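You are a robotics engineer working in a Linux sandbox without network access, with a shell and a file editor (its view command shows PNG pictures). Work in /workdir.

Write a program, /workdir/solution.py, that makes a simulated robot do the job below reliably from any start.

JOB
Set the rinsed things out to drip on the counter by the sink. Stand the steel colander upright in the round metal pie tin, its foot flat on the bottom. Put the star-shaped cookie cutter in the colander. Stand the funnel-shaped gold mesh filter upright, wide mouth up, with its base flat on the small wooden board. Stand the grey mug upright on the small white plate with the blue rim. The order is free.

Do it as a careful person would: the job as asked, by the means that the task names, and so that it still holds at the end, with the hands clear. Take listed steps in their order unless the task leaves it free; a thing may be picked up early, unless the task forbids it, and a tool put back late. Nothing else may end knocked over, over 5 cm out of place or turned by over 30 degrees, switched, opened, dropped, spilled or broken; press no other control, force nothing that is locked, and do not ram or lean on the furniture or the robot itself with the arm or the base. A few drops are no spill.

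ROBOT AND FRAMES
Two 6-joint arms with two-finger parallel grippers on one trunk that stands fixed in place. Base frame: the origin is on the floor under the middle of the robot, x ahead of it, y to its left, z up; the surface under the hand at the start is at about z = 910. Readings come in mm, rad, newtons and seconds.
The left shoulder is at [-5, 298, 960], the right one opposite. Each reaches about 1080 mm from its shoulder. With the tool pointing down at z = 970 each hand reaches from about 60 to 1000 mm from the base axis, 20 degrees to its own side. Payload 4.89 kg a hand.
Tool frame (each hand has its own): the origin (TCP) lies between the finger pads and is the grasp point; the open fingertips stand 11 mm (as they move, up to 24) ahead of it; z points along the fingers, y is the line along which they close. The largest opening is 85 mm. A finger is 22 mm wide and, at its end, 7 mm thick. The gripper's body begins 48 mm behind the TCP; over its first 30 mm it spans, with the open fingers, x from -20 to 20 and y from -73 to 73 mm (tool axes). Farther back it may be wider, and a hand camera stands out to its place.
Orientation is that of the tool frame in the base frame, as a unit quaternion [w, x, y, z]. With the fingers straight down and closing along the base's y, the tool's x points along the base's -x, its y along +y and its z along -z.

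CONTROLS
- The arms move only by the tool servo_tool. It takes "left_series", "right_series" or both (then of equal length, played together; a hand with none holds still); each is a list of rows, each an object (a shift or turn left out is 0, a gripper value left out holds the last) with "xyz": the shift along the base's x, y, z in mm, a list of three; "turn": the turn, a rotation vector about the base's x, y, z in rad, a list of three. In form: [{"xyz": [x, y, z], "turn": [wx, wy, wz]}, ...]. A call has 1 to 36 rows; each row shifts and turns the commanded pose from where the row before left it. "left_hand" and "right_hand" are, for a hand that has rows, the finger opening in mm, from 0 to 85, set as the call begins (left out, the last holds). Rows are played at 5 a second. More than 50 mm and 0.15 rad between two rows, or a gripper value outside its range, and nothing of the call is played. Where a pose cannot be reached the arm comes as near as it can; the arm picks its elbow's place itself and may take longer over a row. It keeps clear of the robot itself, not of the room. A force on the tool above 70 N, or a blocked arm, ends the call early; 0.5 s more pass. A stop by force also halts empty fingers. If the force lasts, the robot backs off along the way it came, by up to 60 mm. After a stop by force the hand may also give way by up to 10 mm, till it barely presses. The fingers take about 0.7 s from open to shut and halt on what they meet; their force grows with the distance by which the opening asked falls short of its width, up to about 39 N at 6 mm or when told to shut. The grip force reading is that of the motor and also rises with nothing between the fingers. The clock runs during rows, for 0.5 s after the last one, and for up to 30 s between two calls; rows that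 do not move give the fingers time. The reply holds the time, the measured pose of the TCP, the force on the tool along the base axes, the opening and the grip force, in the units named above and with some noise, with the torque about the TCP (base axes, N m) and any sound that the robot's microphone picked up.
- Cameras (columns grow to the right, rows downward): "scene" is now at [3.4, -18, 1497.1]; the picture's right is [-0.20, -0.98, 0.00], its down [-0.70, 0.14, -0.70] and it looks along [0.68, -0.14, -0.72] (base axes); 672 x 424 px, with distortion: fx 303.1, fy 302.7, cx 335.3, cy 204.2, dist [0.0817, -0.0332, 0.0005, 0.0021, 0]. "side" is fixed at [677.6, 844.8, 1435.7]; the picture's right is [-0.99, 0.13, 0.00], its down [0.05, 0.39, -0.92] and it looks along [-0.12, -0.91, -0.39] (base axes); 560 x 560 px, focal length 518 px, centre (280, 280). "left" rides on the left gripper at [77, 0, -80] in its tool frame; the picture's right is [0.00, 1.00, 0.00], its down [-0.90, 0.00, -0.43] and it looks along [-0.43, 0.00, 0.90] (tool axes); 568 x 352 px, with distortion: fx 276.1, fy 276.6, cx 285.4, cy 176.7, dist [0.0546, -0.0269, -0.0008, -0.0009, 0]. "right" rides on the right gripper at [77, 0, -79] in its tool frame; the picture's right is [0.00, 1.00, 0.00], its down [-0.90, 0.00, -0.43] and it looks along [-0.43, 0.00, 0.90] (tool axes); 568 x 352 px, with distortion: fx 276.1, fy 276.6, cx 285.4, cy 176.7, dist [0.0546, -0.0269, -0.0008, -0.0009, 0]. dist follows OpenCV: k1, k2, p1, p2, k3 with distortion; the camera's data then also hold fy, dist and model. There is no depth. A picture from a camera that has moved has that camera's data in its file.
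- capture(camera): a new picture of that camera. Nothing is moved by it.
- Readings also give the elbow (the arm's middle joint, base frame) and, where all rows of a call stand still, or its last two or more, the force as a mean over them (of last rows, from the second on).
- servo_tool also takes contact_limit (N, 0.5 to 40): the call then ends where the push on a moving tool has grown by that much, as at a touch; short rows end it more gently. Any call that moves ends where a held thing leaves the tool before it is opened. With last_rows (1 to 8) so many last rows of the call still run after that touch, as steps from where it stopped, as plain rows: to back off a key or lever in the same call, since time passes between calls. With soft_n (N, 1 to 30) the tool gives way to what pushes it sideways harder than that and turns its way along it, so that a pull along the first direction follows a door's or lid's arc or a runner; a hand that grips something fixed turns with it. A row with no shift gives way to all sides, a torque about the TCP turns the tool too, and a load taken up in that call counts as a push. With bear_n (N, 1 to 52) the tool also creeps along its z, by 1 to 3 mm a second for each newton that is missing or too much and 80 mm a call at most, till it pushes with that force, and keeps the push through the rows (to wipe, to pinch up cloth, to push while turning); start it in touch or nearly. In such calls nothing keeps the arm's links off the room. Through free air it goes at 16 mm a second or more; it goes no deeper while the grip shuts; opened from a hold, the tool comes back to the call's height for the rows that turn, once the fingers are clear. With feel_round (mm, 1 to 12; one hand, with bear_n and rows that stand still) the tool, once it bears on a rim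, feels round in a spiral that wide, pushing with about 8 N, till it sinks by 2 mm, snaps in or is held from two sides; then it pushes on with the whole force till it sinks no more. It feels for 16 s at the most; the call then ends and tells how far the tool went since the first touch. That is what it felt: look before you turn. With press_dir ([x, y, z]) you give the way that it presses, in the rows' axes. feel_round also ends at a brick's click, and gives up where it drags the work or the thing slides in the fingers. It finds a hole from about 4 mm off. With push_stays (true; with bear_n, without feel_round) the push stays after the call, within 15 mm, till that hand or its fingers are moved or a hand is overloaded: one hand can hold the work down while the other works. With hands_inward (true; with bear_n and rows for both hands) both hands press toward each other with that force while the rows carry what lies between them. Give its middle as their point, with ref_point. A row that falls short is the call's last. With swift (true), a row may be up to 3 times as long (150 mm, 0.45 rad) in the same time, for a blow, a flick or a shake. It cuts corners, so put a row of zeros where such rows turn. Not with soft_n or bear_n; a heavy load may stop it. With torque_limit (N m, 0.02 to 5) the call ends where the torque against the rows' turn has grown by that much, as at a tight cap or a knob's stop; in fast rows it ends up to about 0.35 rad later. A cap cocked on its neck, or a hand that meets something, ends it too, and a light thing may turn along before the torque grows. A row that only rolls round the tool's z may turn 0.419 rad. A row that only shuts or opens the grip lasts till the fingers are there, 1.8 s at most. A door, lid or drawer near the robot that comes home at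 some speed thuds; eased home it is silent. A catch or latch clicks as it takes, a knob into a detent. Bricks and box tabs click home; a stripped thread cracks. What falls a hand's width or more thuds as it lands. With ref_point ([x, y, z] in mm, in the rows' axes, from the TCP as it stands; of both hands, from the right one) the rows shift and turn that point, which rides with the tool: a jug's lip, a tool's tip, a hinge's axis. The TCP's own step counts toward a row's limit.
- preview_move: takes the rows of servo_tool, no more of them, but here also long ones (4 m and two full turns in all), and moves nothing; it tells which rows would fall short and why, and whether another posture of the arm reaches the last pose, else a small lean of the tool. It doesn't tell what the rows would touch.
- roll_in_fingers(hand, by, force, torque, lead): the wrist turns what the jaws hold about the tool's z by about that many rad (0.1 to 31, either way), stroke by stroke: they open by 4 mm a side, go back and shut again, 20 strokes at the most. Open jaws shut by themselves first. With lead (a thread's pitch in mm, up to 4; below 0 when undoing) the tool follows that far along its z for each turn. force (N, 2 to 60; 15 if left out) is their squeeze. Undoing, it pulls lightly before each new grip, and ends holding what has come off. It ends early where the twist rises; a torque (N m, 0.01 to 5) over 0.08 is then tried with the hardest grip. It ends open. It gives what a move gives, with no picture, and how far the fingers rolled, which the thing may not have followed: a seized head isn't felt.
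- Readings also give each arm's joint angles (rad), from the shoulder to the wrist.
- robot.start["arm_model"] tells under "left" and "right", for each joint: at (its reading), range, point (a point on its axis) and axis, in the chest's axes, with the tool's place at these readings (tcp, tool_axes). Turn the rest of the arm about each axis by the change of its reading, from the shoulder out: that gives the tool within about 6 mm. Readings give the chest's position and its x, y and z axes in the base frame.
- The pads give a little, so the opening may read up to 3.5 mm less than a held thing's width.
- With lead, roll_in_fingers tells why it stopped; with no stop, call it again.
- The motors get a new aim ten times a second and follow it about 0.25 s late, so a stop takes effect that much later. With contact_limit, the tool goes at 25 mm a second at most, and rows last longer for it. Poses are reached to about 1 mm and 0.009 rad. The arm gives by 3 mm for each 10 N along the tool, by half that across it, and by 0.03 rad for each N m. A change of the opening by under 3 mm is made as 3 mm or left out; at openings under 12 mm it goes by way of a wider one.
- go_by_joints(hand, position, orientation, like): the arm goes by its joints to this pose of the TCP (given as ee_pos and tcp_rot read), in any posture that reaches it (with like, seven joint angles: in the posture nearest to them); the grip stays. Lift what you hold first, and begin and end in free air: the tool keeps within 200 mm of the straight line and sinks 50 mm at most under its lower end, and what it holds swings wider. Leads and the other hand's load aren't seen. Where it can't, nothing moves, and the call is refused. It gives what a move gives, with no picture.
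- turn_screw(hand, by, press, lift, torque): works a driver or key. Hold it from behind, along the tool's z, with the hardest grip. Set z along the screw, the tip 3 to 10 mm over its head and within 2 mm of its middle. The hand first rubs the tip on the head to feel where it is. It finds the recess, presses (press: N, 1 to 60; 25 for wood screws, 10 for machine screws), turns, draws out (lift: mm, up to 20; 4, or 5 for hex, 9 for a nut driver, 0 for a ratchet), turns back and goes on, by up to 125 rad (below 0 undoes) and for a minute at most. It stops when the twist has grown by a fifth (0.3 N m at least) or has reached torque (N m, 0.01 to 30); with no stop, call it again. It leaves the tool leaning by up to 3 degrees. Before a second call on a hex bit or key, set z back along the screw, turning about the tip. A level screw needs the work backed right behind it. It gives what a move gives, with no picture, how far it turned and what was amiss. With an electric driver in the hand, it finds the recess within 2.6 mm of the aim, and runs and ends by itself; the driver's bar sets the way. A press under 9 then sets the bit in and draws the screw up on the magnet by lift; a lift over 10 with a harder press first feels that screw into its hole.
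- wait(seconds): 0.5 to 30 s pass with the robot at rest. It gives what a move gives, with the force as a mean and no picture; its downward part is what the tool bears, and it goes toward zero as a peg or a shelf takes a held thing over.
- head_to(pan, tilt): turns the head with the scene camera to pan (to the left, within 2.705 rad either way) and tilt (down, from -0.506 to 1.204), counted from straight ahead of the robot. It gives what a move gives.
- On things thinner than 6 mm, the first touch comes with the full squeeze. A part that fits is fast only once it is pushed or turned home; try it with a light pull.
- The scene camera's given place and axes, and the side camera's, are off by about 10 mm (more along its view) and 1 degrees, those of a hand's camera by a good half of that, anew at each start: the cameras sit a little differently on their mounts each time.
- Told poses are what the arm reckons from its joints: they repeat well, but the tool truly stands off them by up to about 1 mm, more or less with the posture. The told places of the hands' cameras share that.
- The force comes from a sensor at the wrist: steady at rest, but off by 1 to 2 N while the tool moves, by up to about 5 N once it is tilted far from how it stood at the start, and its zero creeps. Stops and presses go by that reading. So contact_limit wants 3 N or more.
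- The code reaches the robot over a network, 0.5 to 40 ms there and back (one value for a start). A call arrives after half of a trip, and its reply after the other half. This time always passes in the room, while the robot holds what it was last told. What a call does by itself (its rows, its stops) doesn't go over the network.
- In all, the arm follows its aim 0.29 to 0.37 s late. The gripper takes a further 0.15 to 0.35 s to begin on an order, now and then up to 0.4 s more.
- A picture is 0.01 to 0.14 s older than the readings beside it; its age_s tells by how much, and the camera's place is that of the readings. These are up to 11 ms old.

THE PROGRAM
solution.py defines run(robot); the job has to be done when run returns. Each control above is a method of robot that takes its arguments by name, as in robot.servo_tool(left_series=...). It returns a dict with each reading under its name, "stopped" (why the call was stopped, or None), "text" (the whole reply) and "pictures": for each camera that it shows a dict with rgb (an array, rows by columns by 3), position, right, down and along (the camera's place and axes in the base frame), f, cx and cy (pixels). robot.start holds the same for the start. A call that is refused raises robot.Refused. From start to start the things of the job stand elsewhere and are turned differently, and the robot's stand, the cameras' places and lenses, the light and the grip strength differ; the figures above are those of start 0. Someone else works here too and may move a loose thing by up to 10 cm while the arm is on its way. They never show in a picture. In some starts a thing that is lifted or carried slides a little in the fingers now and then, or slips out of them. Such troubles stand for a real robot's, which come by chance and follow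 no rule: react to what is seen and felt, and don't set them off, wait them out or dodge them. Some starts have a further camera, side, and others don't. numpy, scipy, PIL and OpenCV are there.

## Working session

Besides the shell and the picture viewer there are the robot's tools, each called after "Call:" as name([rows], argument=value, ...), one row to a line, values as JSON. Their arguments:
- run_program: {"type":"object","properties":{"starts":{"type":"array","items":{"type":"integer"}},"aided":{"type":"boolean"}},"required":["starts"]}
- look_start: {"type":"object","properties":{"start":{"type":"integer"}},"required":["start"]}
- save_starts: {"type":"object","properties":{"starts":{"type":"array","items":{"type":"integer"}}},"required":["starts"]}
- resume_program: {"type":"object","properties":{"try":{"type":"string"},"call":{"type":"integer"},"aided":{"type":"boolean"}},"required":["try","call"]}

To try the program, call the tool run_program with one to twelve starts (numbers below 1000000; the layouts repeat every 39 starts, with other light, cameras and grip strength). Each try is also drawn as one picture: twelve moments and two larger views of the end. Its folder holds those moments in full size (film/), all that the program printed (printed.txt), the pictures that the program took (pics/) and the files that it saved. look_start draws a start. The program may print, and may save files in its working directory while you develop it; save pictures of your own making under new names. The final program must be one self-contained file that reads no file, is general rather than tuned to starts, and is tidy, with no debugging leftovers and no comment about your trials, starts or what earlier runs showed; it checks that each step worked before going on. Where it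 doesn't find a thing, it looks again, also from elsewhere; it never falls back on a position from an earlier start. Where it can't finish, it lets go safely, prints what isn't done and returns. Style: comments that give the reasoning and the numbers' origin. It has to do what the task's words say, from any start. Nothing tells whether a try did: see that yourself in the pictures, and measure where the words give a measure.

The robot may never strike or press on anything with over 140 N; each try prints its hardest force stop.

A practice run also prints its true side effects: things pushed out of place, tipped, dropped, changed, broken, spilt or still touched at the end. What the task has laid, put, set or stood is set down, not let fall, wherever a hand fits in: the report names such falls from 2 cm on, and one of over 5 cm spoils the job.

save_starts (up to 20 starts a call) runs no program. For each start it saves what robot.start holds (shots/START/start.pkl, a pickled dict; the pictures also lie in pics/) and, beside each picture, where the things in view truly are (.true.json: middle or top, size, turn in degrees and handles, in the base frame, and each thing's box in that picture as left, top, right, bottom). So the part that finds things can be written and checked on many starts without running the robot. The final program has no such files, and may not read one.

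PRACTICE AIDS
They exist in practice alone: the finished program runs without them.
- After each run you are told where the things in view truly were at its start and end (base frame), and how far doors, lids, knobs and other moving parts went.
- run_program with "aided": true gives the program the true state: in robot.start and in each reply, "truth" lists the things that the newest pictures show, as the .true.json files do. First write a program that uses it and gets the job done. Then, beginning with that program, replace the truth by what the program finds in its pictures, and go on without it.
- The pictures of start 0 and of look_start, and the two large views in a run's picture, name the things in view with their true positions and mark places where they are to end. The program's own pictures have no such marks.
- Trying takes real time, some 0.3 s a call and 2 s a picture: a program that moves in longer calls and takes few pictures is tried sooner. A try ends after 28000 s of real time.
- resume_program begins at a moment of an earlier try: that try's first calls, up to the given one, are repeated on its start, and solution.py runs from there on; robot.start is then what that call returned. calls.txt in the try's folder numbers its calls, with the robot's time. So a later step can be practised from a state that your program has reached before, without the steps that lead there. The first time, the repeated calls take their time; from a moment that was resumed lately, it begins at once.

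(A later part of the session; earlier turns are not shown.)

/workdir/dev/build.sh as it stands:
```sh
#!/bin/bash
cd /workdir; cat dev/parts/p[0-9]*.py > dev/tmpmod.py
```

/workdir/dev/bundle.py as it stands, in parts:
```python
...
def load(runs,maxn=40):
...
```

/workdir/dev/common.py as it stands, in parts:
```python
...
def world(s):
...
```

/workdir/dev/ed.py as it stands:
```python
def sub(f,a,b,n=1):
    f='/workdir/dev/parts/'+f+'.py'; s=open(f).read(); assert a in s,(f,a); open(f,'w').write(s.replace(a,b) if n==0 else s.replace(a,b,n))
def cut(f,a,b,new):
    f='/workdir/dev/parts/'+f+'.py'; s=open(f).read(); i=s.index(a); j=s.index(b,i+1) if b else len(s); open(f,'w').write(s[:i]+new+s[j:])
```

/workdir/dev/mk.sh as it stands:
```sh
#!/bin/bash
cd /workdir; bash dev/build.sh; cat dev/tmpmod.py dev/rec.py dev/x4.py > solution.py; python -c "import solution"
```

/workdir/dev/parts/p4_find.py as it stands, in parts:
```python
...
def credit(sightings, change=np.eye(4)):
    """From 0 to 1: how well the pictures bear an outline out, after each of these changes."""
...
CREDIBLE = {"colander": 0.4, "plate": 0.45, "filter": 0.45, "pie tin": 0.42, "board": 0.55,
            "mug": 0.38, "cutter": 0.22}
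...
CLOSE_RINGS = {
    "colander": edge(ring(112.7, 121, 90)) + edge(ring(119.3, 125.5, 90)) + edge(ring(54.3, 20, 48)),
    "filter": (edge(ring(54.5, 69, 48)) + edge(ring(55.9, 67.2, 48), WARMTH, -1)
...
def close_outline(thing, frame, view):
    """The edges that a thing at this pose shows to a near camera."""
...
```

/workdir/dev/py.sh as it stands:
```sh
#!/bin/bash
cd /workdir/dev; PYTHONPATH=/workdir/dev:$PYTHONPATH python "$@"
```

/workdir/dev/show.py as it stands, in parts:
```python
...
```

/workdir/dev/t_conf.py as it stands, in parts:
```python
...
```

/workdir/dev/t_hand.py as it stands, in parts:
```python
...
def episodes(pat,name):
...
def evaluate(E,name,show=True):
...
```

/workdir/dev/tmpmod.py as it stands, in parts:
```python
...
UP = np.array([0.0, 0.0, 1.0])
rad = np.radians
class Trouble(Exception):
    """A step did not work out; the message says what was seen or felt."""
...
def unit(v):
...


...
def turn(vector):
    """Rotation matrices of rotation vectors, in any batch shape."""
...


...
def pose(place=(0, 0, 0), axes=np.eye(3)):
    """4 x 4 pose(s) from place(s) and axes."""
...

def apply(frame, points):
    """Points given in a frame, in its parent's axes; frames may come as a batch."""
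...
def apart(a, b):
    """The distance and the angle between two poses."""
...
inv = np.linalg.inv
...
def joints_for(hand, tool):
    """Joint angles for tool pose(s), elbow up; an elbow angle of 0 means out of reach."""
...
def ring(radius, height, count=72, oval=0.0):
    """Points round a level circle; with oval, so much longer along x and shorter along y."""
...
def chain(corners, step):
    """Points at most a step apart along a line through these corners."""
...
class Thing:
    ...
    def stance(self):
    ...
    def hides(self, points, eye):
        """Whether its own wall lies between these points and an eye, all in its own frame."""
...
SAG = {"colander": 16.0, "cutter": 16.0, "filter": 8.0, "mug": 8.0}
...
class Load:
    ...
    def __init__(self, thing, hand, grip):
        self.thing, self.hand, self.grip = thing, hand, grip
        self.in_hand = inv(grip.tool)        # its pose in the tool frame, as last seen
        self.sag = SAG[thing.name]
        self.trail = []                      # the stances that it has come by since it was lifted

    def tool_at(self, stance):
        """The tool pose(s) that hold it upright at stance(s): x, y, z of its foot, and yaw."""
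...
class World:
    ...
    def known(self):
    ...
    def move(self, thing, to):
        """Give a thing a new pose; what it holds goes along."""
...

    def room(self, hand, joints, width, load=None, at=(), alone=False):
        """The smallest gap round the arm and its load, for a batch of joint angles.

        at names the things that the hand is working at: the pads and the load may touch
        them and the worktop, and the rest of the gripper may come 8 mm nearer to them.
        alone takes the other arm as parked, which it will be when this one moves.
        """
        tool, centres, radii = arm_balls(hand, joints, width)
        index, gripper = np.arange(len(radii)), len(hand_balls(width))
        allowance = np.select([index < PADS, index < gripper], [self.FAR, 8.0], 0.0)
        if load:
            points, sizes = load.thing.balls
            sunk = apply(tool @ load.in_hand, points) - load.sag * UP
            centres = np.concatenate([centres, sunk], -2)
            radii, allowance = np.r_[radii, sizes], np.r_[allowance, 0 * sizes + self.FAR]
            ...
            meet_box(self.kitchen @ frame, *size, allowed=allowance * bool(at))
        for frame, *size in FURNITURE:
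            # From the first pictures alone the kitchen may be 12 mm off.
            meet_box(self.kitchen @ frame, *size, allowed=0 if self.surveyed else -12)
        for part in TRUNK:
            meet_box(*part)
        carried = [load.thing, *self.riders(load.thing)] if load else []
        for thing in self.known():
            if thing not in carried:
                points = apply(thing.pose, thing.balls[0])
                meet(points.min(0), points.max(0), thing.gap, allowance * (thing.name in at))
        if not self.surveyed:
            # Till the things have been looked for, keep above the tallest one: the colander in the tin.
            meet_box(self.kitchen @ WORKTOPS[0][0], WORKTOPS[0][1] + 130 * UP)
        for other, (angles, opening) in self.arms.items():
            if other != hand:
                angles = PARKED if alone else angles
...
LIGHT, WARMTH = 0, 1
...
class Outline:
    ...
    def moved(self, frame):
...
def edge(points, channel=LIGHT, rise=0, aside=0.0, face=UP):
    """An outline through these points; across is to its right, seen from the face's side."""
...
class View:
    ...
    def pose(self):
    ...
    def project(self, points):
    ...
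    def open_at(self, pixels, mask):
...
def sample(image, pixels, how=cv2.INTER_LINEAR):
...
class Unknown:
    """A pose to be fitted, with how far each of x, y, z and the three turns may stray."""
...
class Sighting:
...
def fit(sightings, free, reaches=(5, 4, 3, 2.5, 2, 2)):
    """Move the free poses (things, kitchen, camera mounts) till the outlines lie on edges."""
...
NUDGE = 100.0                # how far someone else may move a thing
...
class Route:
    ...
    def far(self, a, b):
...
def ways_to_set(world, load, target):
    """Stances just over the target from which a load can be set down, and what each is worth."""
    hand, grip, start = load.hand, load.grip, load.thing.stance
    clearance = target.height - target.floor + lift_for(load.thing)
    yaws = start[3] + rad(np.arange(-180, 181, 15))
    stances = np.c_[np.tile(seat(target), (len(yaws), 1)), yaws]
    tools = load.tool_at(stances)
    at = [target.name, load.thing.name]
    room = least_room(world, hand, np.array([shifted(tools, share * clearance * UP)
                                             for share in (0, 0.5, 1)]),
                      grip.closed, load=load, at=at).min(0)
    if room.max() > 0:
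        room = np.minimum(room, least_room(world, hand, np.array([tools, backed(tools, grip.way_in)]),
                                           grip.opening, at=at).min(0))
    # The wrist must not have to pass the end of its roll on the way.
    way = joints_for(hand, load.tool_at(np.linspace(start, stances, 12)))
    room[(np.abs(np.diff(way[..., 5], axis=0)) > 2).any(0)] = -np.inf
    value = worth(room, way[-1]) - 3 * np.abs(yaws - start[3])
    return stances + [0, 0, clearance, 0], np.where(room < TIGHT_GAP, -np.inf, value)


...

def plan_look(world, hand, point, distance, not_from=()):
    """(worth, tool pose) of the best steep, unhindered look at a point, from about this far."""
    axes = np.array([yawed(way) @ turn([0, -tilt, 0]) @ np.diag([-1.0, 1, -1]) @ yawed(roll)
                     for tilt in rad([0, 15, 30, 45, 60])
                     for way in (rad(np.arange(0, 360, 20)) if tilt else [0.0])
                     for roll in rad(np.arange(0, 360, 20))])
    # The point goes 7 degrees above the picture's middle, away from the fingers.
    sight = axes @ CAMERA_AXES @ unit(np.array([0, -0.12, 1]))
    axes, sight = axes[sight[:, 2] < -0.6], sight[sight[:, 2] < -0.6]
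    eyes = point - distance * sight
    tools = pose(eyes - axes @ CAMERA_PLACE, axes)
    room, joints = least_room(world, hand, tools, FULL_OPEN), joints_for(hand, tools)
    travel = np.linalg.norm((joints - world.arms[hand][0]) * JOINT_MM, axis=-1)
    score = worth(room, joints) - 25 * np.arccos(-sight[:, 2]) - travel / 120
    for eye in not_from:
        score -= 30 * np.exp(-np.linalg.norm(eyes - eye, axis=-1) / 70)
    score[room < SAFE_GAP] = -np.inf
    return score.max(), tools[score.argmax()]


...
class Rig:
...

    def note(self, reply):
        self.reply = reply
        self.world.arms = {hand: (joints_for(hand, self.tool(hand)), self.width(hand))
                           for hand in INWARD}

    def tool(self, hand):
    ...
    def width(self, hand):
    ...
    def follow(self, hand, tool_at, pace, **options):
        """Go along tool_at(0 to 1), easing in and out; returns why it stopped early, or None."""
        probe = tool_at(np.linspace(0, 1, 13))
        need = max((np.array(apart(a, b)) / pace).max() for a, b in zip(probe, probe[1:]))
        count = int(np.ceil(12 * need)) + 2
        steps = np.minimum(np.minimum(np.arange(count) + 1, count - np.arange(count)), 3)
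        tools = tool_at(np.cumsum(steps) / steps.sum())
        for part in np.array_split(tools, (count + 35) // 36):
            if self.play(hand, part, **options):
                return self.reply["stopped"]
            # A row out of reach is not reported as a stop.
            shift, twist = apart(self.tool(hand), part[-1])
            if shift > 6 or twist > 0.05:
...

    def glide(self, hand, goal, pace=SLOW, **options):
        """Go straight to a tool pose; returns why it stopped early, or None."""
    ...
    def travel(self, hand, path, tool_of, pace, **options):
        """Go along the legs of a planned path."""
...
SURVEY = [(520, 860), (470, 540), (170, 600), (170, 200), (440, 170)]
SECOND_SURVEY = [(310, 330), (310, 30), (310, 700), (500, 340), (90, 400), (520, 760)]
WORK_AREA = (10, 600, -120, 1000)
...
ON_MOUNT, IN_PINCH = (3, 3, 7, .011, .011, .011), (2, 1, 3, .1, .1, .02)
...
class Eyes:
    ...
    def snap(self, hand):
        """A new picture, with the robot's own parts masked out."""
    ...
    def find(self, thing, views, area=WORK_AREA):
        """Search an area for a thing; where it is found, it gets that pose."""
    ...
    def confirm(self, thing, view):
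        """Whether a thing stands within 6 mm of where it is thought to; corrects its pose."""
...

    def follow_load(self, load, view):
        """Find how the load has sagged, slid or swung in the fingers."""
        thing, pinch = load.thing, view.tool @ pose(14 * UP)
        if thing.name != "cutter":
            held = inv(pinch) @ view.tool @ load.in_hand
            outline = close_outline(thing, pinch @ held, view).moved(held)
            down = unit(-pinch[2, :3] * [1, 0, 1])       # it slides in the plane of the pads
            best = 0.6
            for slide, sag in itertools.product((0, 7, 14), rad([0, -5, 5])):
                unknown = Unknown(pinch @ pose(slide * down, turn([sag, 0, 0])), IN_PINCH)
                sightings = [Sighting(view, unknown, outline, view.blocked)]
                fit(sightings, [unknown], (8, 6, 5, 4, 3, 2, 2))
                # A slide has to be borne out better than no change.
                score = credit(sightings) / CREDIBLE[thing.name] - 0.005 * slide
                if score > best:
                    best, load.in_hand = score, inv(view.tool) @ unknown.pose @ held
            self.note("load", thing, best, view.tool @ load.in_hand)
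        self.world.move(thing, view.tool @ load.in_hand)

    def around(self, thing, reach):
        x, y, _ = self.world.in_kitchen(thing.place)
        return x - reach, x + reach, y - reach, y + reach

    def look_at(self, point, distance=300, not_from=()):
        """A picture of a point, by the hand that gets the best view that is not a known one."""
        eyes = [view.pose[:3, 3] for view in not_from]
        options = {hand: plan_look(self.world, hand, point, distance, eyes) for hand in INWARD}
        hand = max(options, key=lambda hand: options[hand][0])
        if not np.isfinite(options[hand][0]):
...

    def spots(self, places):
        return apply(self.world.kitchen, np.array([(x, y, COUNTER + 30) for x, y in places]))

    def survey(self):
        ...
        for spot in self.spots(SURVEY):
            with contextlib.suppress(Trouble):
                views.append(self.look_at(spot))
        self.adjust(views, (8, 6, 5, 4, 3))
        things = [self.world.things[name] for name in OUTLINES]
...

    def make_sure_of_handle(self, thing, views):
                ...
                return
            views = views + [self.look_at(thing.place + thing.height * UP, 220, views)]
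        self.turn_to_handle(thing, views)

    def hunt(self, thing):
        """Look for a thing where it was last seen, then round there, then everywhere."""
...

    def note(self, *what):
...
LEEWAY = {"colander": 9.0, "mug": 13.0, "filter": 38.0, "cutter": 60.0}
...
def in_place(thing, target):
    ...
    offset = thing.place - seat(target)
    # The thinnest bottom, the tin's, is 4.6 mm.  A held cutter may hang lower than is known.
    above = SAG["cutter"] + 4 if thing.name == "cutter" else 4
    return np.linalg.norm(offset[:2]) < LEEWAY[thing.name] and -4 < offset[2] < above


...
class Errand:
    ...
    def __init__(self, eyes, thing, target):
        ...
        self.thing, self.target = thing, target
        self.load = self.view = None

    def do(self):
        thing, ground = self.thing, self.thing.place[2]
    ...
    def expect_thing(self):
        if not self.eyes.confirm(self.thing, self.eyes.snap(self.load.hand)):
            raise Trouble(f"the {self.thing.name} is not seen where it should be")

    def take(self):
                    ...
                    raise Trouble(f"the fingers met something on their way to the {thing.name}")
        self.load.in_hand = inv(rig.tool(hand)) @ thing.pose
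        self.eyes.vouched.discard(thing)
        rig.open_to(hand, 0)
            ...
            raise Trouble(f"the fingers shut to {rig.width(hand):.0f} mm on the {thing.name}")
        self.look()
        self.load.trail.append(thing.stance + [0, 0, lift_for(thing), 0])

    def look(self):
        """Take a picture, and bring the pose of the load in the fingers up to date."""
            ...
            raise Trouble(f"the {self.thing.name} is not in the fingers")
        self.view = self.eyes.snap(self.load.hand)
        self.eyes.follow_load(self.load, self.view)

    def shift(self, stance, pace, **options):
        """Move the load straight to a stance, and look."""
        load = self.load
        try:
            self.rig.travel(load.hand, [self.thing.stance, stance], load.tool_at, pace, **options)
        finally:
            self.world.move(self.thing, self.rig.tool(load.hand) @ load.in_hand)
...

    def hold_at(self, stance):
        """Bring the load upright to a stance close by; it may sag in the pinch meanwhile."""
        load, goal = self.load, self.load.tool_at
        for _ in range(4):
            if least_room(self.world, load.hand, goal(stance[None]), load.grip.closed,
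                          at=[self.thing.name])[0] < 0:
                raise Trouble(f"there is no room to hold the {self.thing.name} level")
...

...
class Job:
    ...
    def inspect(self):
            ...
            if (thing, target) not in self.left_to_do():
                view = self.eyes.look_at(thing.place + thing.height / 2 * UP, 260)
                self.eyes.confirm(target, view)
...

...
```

View /workdir/dev/m1.png

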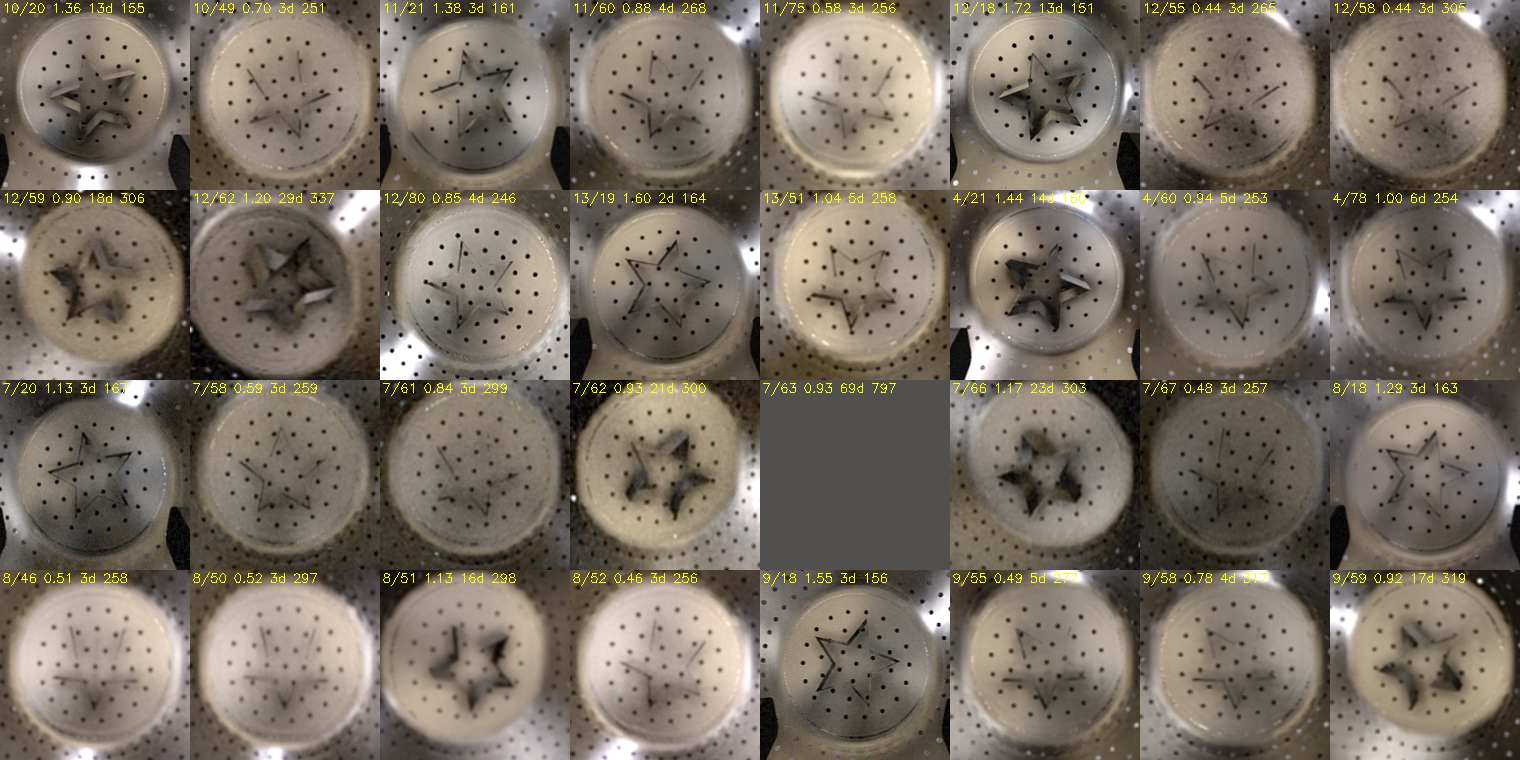

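```bash
cd /workdir/dev; cat > /tmp/e3.py <<'EOF'
from ed import *
sub('p2_world','load=None, at=(), alone=False):','load=None, at=(), alone=False, but=()):')
sub('p2_world','''        alone takes the other arm as parked, which it will be when this one moves.
''','''        alone takes the other arm as parked, which it will be when this one moves.  The things
        in but are left out.
''')
sub('p2_world','''            if thing not in carried:''','''            if thing not in (*carried, *but):''')
sub('p2_world','''        self.trail = []  ''','''        self.sight = None                    # the last picture of it, and its pose then
        self.trail = []  ''')
sub('p5_plan','''                                           grip.opening, at=at).min(0))''','''                                           grip.opening, at=at, but=[load.thing]).min(0))''')
sub('p5_plan','''def plan_look(world, hand, point, distance, not_from=()):
    """(worth, tool pose) of the best steep, unhindered look at a point, from about this far."""''','''def plan_look(world, hand, point, distance, slant, not_from):
    """(worth, tool pose) of the best look at a point from this far, about this far off plumb."""''')
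sub('p5_plan','25 * np.arccos(-sight[:, 2])','25 * np.abs(np.arccos(-sight[:, 2]) - slant)')
sub('p6_rig','''        probe = tool_at(np.linspace(0, 1, 13))
''','''        probe = tool_at(np.linspace(0, 1, 13))
        # Also small corrections, which are not planned, must keep off the furniture.
        room = self.world.room(hand, joints_for(hand, probe), self.width(hand),
                               at=["worktop"], but=self.world.known())
        if room.min() < min(room[0], 2) - 2:
            raise Trouble(f"the {hand} arm would come too near the furniture")
''')
sub('p4_find','''edge(ring(112.7, 121, 90)) + edge(ring(119.3, 125.5, 90)) + edge(ring(54.3, 20, 48)),''','''edge(ring(112.7, 121, 120)) + edge(ring(119.3, 125.5, 120)) + edge(ring(58.5, 23, 24)),''')
open('parts/p4_find.py','a').write('''


# The inside of the colander, which is dotted with holes.
BOWL = np.vstack([ring(r, z, int(1.5 * r) + 1) for r, z in
                  chain([(0, 19), (52, 19), (76, 38), (91, 58), (102, 84), (111, 116)], 4)])


def track_holes(colander, before, was, view, guesses):
    """(share of holes that agree, pose) of the colander, from an earlier picture and its pose then.

    The hand that holds it sees too little of its outline to tell a slide from a sag.
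    """
    old, new = (np.uint8(127 + 127 * np.tanh(2 * (light - cv2.GaussianBlur(light, (0, 0), 8))))
                for light in (before.channels[..., LIGHT], view.channels[..., LIGHT]))
    mask = cv2.dilate(before.blocked | view.blocked, np.ones((11, 11)))
    points = BOWL[before.open_at(before.project(apply(was, BOWL)), mask)
                  & ~colander.hides(BOWL, (inv(was) @ before.pose)[:3, 3])]
    if len(points) < 100:
        return 0.0, None
    corner = sample(cv2.cornerMinEigenVal(old, 7), before.project(apply(was, points)))
    points = points[corner > np.percentile(corner, 75)]
    matrix = np.array([[view.focal[0], 0, view.middle[0]], [0, view.focal[1], view.middle[1]], [0, 0, 1]])
    best = 0.0, None
    for where in guesses:
        for levels in (3, 1):
            pixels = cv2.calcOpticalFlowPyrLK(
                old, new, before.project(apply(was, points)), view.project(apply(where, points)),
                winSize=(21, 21), maxLevel=levels, flags=cv2.OPTFLOW_USE_INITIAL_FLOW)[0]
            solved, twist, shift, agreeing = cv2.solvePnPRansac(
                points, pixels, matrix, np.array(view.lens), reprojectionError=1.5, iterationsCount=200)
            if solved:
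                where = view.pose @ pose(shift.ravel(), turn(twist.ravel()))
        if solved and len(agreeing) / len(points) > best[0]:
            best = len(agreeing) / len(points), where
        if best[0] > 0.5:
            break
    return best
''')
cut('p7_eyes','    def follow_load','    def around','''    def follow_load(self, load, view):
        """Find how the load has sagged, slid or swung in the fingers; tells whether it is seen."""
        thing, pinch = load.thing, view.tool @ pose(14 * UP)
        held, down = inv(pinch) @ view.tool @ load.in_hand, -pinch[2, :3]
        # It slides in the plane of the pads, and its weight turns it about the pinch.
        slips = [pinch @ pose(slide * unit(down * [1, 0, 1]), turn(sag * unit(np.cross(held[:3, 3], down))))
                 for slide in (0, 7, 14, 21) for sag in rad([0, 5, 10, 15])]
        score, where = 1.0, pinch @ held         # the pads hide the cutter
        if thing.name == "colander":
            share, where = track_holes(thing, *load.sight, view, slips @ held)
            score = share / 0.22                 # chance makes up to 0.18 of the holes agree
        elif thing.name != "cutter":
            outline, score = close_outline(thing, where, view).moved(held), 0.0
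            for slip in slips:
                unknown = Unknown(slip, IN_PINCH)
                sightings = [Sighting(view, unknown, outline, view.blocked)]
                fit(sightings, [unknown], (8, 6, 5, 4, 3, 2, 2))
                # A slide has to be borne out better than no change.
                borne = credit(sightings) / (0.6 * CREDIBLE[thing.name]) - apart(slip, pinch)[0] / 100
                if borne > score:
                    score, where = borne, unknown.pose @ held
        self.note("load", thing, score, where)
        if score >= 1:
            load.in_hand, load.sight = inv(view.tool) @ where, (view, where)
        self.world.move(thing, view.tool @ load.in_hand)
        return score >= 1

''')
sub('p7_eyes','''    def look_at(self, point, distance=300, not_from=()):''','''    def look_at(self, point, distance=300, slant=0.0, not_from=()):''')
sub('p7_eyes','plan_look(self.world, hand, point, distance, eyes)','plan_look(self.world, hand, point, distance, slant, eyes)')
sub('p7_eyes','''    def spots(self, places):''','''    def look_closely(self, thing, not_from=()):
        """A near picture of a thing.  From straight above the cutter's thin wall hardly shows."""
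        return self.look_at(thing.place + thing.height / 2 * UP, 185 + 0.7 * thing.radius, rad(22), not_from)

    def spots(self, places):''')
sub('p7_eyes','self.look_at(thing.place + thing.height * UP, 220, views)','self.look_at(thing.place + thing.height * UP, 220, not_from=views)')
cut('p7_eyes','    def hunt','    def note','''    def looks_for(self, thing, views):
        """Yields pictures, and the area to search, from where a thing was last seen outward."""
        if thing.pose is not None:
            for distance in (300, 230, 300):
                with contextlib.suppress(Trouble):
                    view = self.look_at(thing.place + thing.height / 2 * UP, distance, rad(22), views)
                    yield view, self.around(thing, NUDGE + 60)
        for spot in self.spots(SURVEY + SECOND_SURVEY):
            with contextlib.suppress(Trouble):
                yield self.look_at(spot, not_from=views), WORK_AREA

    def hunt(self, thing):
        """Look for a thing where it was last seen, then everywhere."""
        views = []
        for view, area in self.looks_for(thing, views):
            views.append(view)
            if self.find(thing, views, area):
                return self.make_sure_of_handle(thing, views)
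        raise Trouble(f"the {thing.name} is nowhere to be seen")

''')
sub('p8_job','''        if not self.eyes.confirm(self.thing, self.eyes.snap(self.load.hand)):''','''        self.view = self.eyes.snap(self.load.hand)
        if not self.eyes.confirm(self.thing, self.view):''')
sub('p8_job','''        self.load.in_hand = inv(rig.tool(hand)) @ thing.pose
''','''        self.load.in_hand, self.load.sight = inv(rig.tool(hand)) @ thing.pose, (self.view, thing.pose)
''')
sub('p8_job','''        self.eyes.follow_load(self.load, self.view)
''','''        if not self.eyes.follow_load(self.load, self.view) and not self.returning:
            raise Trouble(f"the {self.thing.name} has shifted in the fingers, and it is not plain how")
''')
sub('p8_job','''        self.load = self.view = None
''','''        self.load = self.view = None
        self.returning = False
''')
sub('p8_job','''        with contextlib.suppress(Trouble):
            self.look()
            for stance''','''        self.returning = True
        with contextlib.suppress(Trouble):
            self.look()
            for stance''')
sub('p8_job','''        load = self.load
        try:
            self.rig.travel(load.hand, [self.thing.stance, stance], load.tool_at, pace, **options)
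''','''        load, start = self.load, self.thing.stance
        start[3] += 2 * np.pi * round((stance[3] - start[3]) / (2 * np.pi))     # the short way round
        try:
            self.rig.travel(load.hand, [start, stance], load.tool_at, pace, **options)
''')
cut('p8_job','''        load, goal = self.load, self.load.tool_at''','''            self.look()
            if hangs_at''','''        for _ in range(4):
            self.rig.glide(self.load.hand, self.load.tool_at(stance))
''')
sub('p8_job','view = self.eyes.look_at(thing.place + thing.height / 2 * UP, 260)','view = self.eyes.look_closely(thing)')
EOF
./py.sh /tmp/e3.py; bash mk.sh; sed -i 's/ld=M.Load(th,.right.,g); errs=\[\]/ld=M.Load(th,"right",g); ld.sight=(ep["v0"],th.pose); errs=[]/' t_hand.py; for n in colander filter mug; do python t_hand.py '01[01]_*' $n | awk '/rms/{print} !/rms/{if($(NF-1)<1.6)print}' | cut -c1-140; done; python t_conf.py "['011_start8','011_start9','011_start13','011_start7']" "['colander']" 2>&1 | tail -8 | cut -c1-300
```

```text
010_start4 4 mean [ 5.8 -0.6 15.1 -3.1] max [13.3  1.3 32.8  8. ] score 0.63 2.28
rms [1.5 0.8 3.2 0.8] mean [ 1.  -0.1  0.4 -0.1] max [13.3  2.1 32.8  8. ]
rms [1.2 1.3 1.2 0.6] mean [ 0.1  0.1  0.8 -0.1] max [2.6 3.  2.9 1.3]
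011_start12 7 mean [ 1.8  0.3 -2.5  0.4] max [2.5 0.7 2.7 0.6] score 1.43 1.85
rms [1.2 1.2 2.3 0.7] mean [ 0.4 -0.4 -2.   0.1] max [3.3 5.1 7.4 1.9]
011_start7 18 colander 1.30 err [0.4 0.6 0.3] false [0.49, 0.19, 0.15]
011_start7 21 colander 1.59 err [0.  0.3 0.3] false [0.51, 0.66, 0.35]
011_start7 22 colander 1.17 err [ 0.1 -0.3  0. ] false [0.4, 0.35, 0.05]
011_start7 32 colander 1.55 err [ 0.9 -0.5  0.4] false [0.59, 0.49, 0.35]
011_start7 58 colander 1.58 err [ 1.4  0.4 -0.2] false [0.48, 0.21, 0.17]
011_start7 59 colander 1.70 err [ 1.5  0.3 -0. ] false [0.6, 0.19, 0.17]
011_start7 67 colander 1.42 err [ 1.4  0.6 -0.1] false [0.54, 0.24, 0.06]
011_start7 68 colander 1.54 err [1.2 0.5 0. ] false [0.69, 0.25, 0.13]
```

```bash
cd /workdir/dev; for n in mug filter cutter; do grep -h "touch $n" ../runs/01[01]_*/trace.txt | awk '{printf "%s ", $5}'; echo; done; python t_hand.py '01[01]_*' mug | cut -c1-120; grep -h "confirm mug" ../runs/011_*/trace.txt | sed -E 's/.*err \[[^,]+, [^,]+, ([^]]+)\].*/\1/' | tr '\n' ' '
```

```text
-1.13 -2.35 -0.79 -2.51 -2.36 -2.56 -2.16 -1.53 -2.32 -1.58 -3.20 -2.38 -1.80 
-0.62 2.89 -2.47 0.69 0.12 1.96 1.52 0.77 0.61 0.54 2.77 2.06 2.52 0.20 
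-0.40 10.94 -0.65 2.20 -0.08 -0.95 6.49 -0.96 -1.27 -0.52 -0.49 1.43 0.91 -0.01 0.11 
010_start1 4 mean [ 0.1 -0.6 -1.3 -0.2] max [2.  2.  1.7 0.6] score 1.93 2.07
010_start2 4 mean [ 1.3  0.8 -1.6  0.3] max [1.7 1.  2.  0.4] score 2.00 2.24
010_start4 4 mean [-0.9 -0.4 -1.1  0.4] max [1.2 0.8 1.4 1.5] score 2.15 2.29
010_start5 4 mean [-0.2 -0.7 -4.8  0.3] max [1.4 0.9 7.4 1. ] score 2.09 2.23
010_start6 4 mean [ 1.9 -0.1 -1.7  0.2] max [2.6 0.5 2.2 0.4] score 2.00 2.45
010_start7 4 mean [ 0.2  1.  -2.   0. ] max [0.3 1.4 2.1 0.2] score 2.42 2.56
011_start10 6 mean [ 0.3 -0.7 -1.4  0.2] max [0.8 1.1 1.7 0.7] score 1.75 1.97
011_start11 7 mean [ 0.8 -0.6 -1.5  0.2] max [2.1 1.4 2.3 0.7] score 1.77 2.11
011_start12 7 mean [ 1.8  0.3 -2.5  0.4] max [2.5 0.7 2.7 0.6] score 1.43 1.85
011_start13 8 mean [ 0.7  0.1 -1.1 -0. ] max [1.4 0.4 1.6 0.9] score 1.81 2.29
011_start4 2 mean [ 0.7  0.  -6.5 -0.1] max [0.7 0.3 6.7 0.7] score 2.12 2.17
011_start4 5 mean [-2.3 -3.6 -2.7  0. ] max [3.3 5.1 2.9 0.8] score 2.22 2.42
011_start7 5 mean [ 0.2  0.7 -2.2 -0.1] max [0.9 1.  2.5 0.7] score 2.21 2.39
011_start8 6 mean [ 0.6 -0.9 -1.2 -1. ] max [1.2 1.6 1.8 1.9] score 2.19 2.28
011_start9 7 mean [ 0.6 -0.8 -1.6  0.3] max [1.6 2.  2.8 1.3] score 1.94 2.21
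rms [1.2 1.2 2.3 0.7] mean [ 0.4 -0.4 -2.   0.1] max [3.3 5.1 7.4 1.9]
-1.1 -1.6 -0.1 -0.3 -1.4 -1.5 0.0 -0.1 -0.3 -2.3 -2.5 -1.1 -1.2 -1.4 -1.2 -1.4 -0.2 -0.4 -1.0 -1.3 -0.5 -1.0 -0.1 -0.3 -0.4 -1.4 -2.1 -0.8 -0.9 0.6 0.4 0.3 -1.6 -1.6 0.4 0.2 0.0 
```

```bash
cd /workdir/dev; cat > /tmp/t8.py <<'EOF'
from t_hand import *
src=open('tmpmod.py').read(); name=sys.argv[1]
E=episodes('01[01]_*',name)
for ep in E: ep['V']=ep['V'][:5]
for reps in eval(sys.argv[2]):
    s=src
    for a,b in reps: assert a in s,a; s=s.replace(a,b)
    exec(compile(s,'x','exec'),M.__dict__); print([b for a,b in reps],end=' '); evaluate(E,name,False)
EOF
L='("ring(37.6, 96.2, 48), 2.4","ring(37.6, 94.4, 72), 2.4")'; H='("tube_flanks(eye, MUG_HANDLE, 5.7)","tube_flanks(eye, MUG_HANDLE - 1.5*UP, 5.7)")'; P='("apart(slip, pinch)[0] / 100","apart(slip, pinch)[0] / 50")'; B='("edge(ring(37.2, 0.5, 30))","edge(ring(37.2, -1.5, 30))")'; G='("rad([0, 5, 10, 15])]","rad([0, 5])]")'
(./py.sh /tmp/t8.py mug "[[$L,$G],[$L,$H,$G],[$L,$P,$G]]" > o1.txt 2>&1 &); ./py.sh /tmp/t8.py mug "[[$L,$B,$G],[$L,$H,$P,$G],[$L,$H,$B,$P,$G]]"; sleep 5; cat o1.txt
```

```text
['ring(37.6, 94.4, 72), 2.4', 'edge(ring(37.2, -1.5, 30))', 'rad([0, 5])]'] rms [1.3 1.1 1.2 0.8] mean [-0.  -0.3 -0.4  0.1] max [3.5 4.  4.6 1.7]
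['ring(37.6, 94.4, 72), 2.4', 'tube_flanks(eye, MUG_HANDLE - 1.5*UP, 5.7)', 'apart(slip, pinch)[0] / 50', 'rad([0, 5])]'] rms [1.2 1.2 1.2 0.9] mean [ 0.2 -0.5 -0.2  0.2] max [3.1 4.2 4.6 3.9]
['ring(37.6, 94.4, 72), 2.4', 'tube_flanks(eye, MUG_HANDLE - 1.5*UP, 5.7)', 'edge(ring(37.2, -1.5, 30))', 'apart(slip, pinch)[0] / 50', 'rad([0, 5])]'] rms [1.3 1.1 1.2 0.7] mean [ 0.3 -0.3 -0.2  0. ] max [3.5 4.  4.7 1.8]
['ring(37.6, 94.4, 72), 2.4', 'rad([0, 5])]'] rms [1.1 1.2 1.4 0.8] mean [ 0.  -0.5 -0.4  0.2] max [3.1 4.2 6.4 1.7]
['ring(37.6, 94.4, 72), 2.4', 'tube_flanks(eye, MUG_HANDLE - 1.5*UP, 5.7)', 'rad([0, 5])]'] rms [1.1 1.2 1.4 0.7] mean [ 0.3 -0.4 -0.3  0.1] max [3.1 4.2 6.4 1.9]
['ring(37.6, 94.4, 72), 2.4', 'apart(slip, pinch)[0] / 50', 'rad([0, 5])]'] rms [1.1 1.2 1.2 0.9] mean [-0.1 -0.5 -0.3  0.2] max [3.1 4.2 4.6 3.9]
```

```bash
cd /workdir/dev; cat > /tmp/e4.py <<'EOF'
from ed import *
sub('p4_find','ring(37.6, 96.2, 48), 2.4','ring(37.6, 94.4, 72), 2.4')
sub('p7_eyes','apart(slip, pinch)[0] / 100','apart(slip, pinch)[0] / 50')
sub('p7_eyes','''        slips = [pinch @ pose(slide * unit(down * [1, 0, 1]), turn(sag * unit(np.cross(held[:3, 3], down))))
                 for slide in (0, 7, 14, 21) for sag in rad([0, 5, 10, 15])]
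''','''        slides, sags = unit(down * [1, 0, 1]), unit(np.cross(held[:3, 3], down))
        slips = [pinch @ pose(slide * slides, turn(rad(sag) * sags)) for slide in (0, 7, 14, 21)
                 for sag in range(0, 20 if thing.name == "colander" else 10, 5)]
''')
sub('p8_job','''    # The thinnest bottom, the tin's, is 4.6 mm.  A held cutter may hang lower than is known.
    above = SAG["cutter"] + 4 if thing.name == "cutter" else 4
    return np.linalg.norm(offset[:2]) < LEEWAY[thing.name] and -4 < offset[2] < above''','''    # Heights are seen to 3 mm; a held cutter may hang lower than is known.
    above = 5 + SAG["cutter"] * (thing.name == "cutter")
    return np.linalg.norm(offset[:2]) < LEEWAY[thing.name] and -5 < offset[2] < above''')
EOF
./py.sh /tmp/e4.py; bash mk.sh
```

```text
(no output)
```

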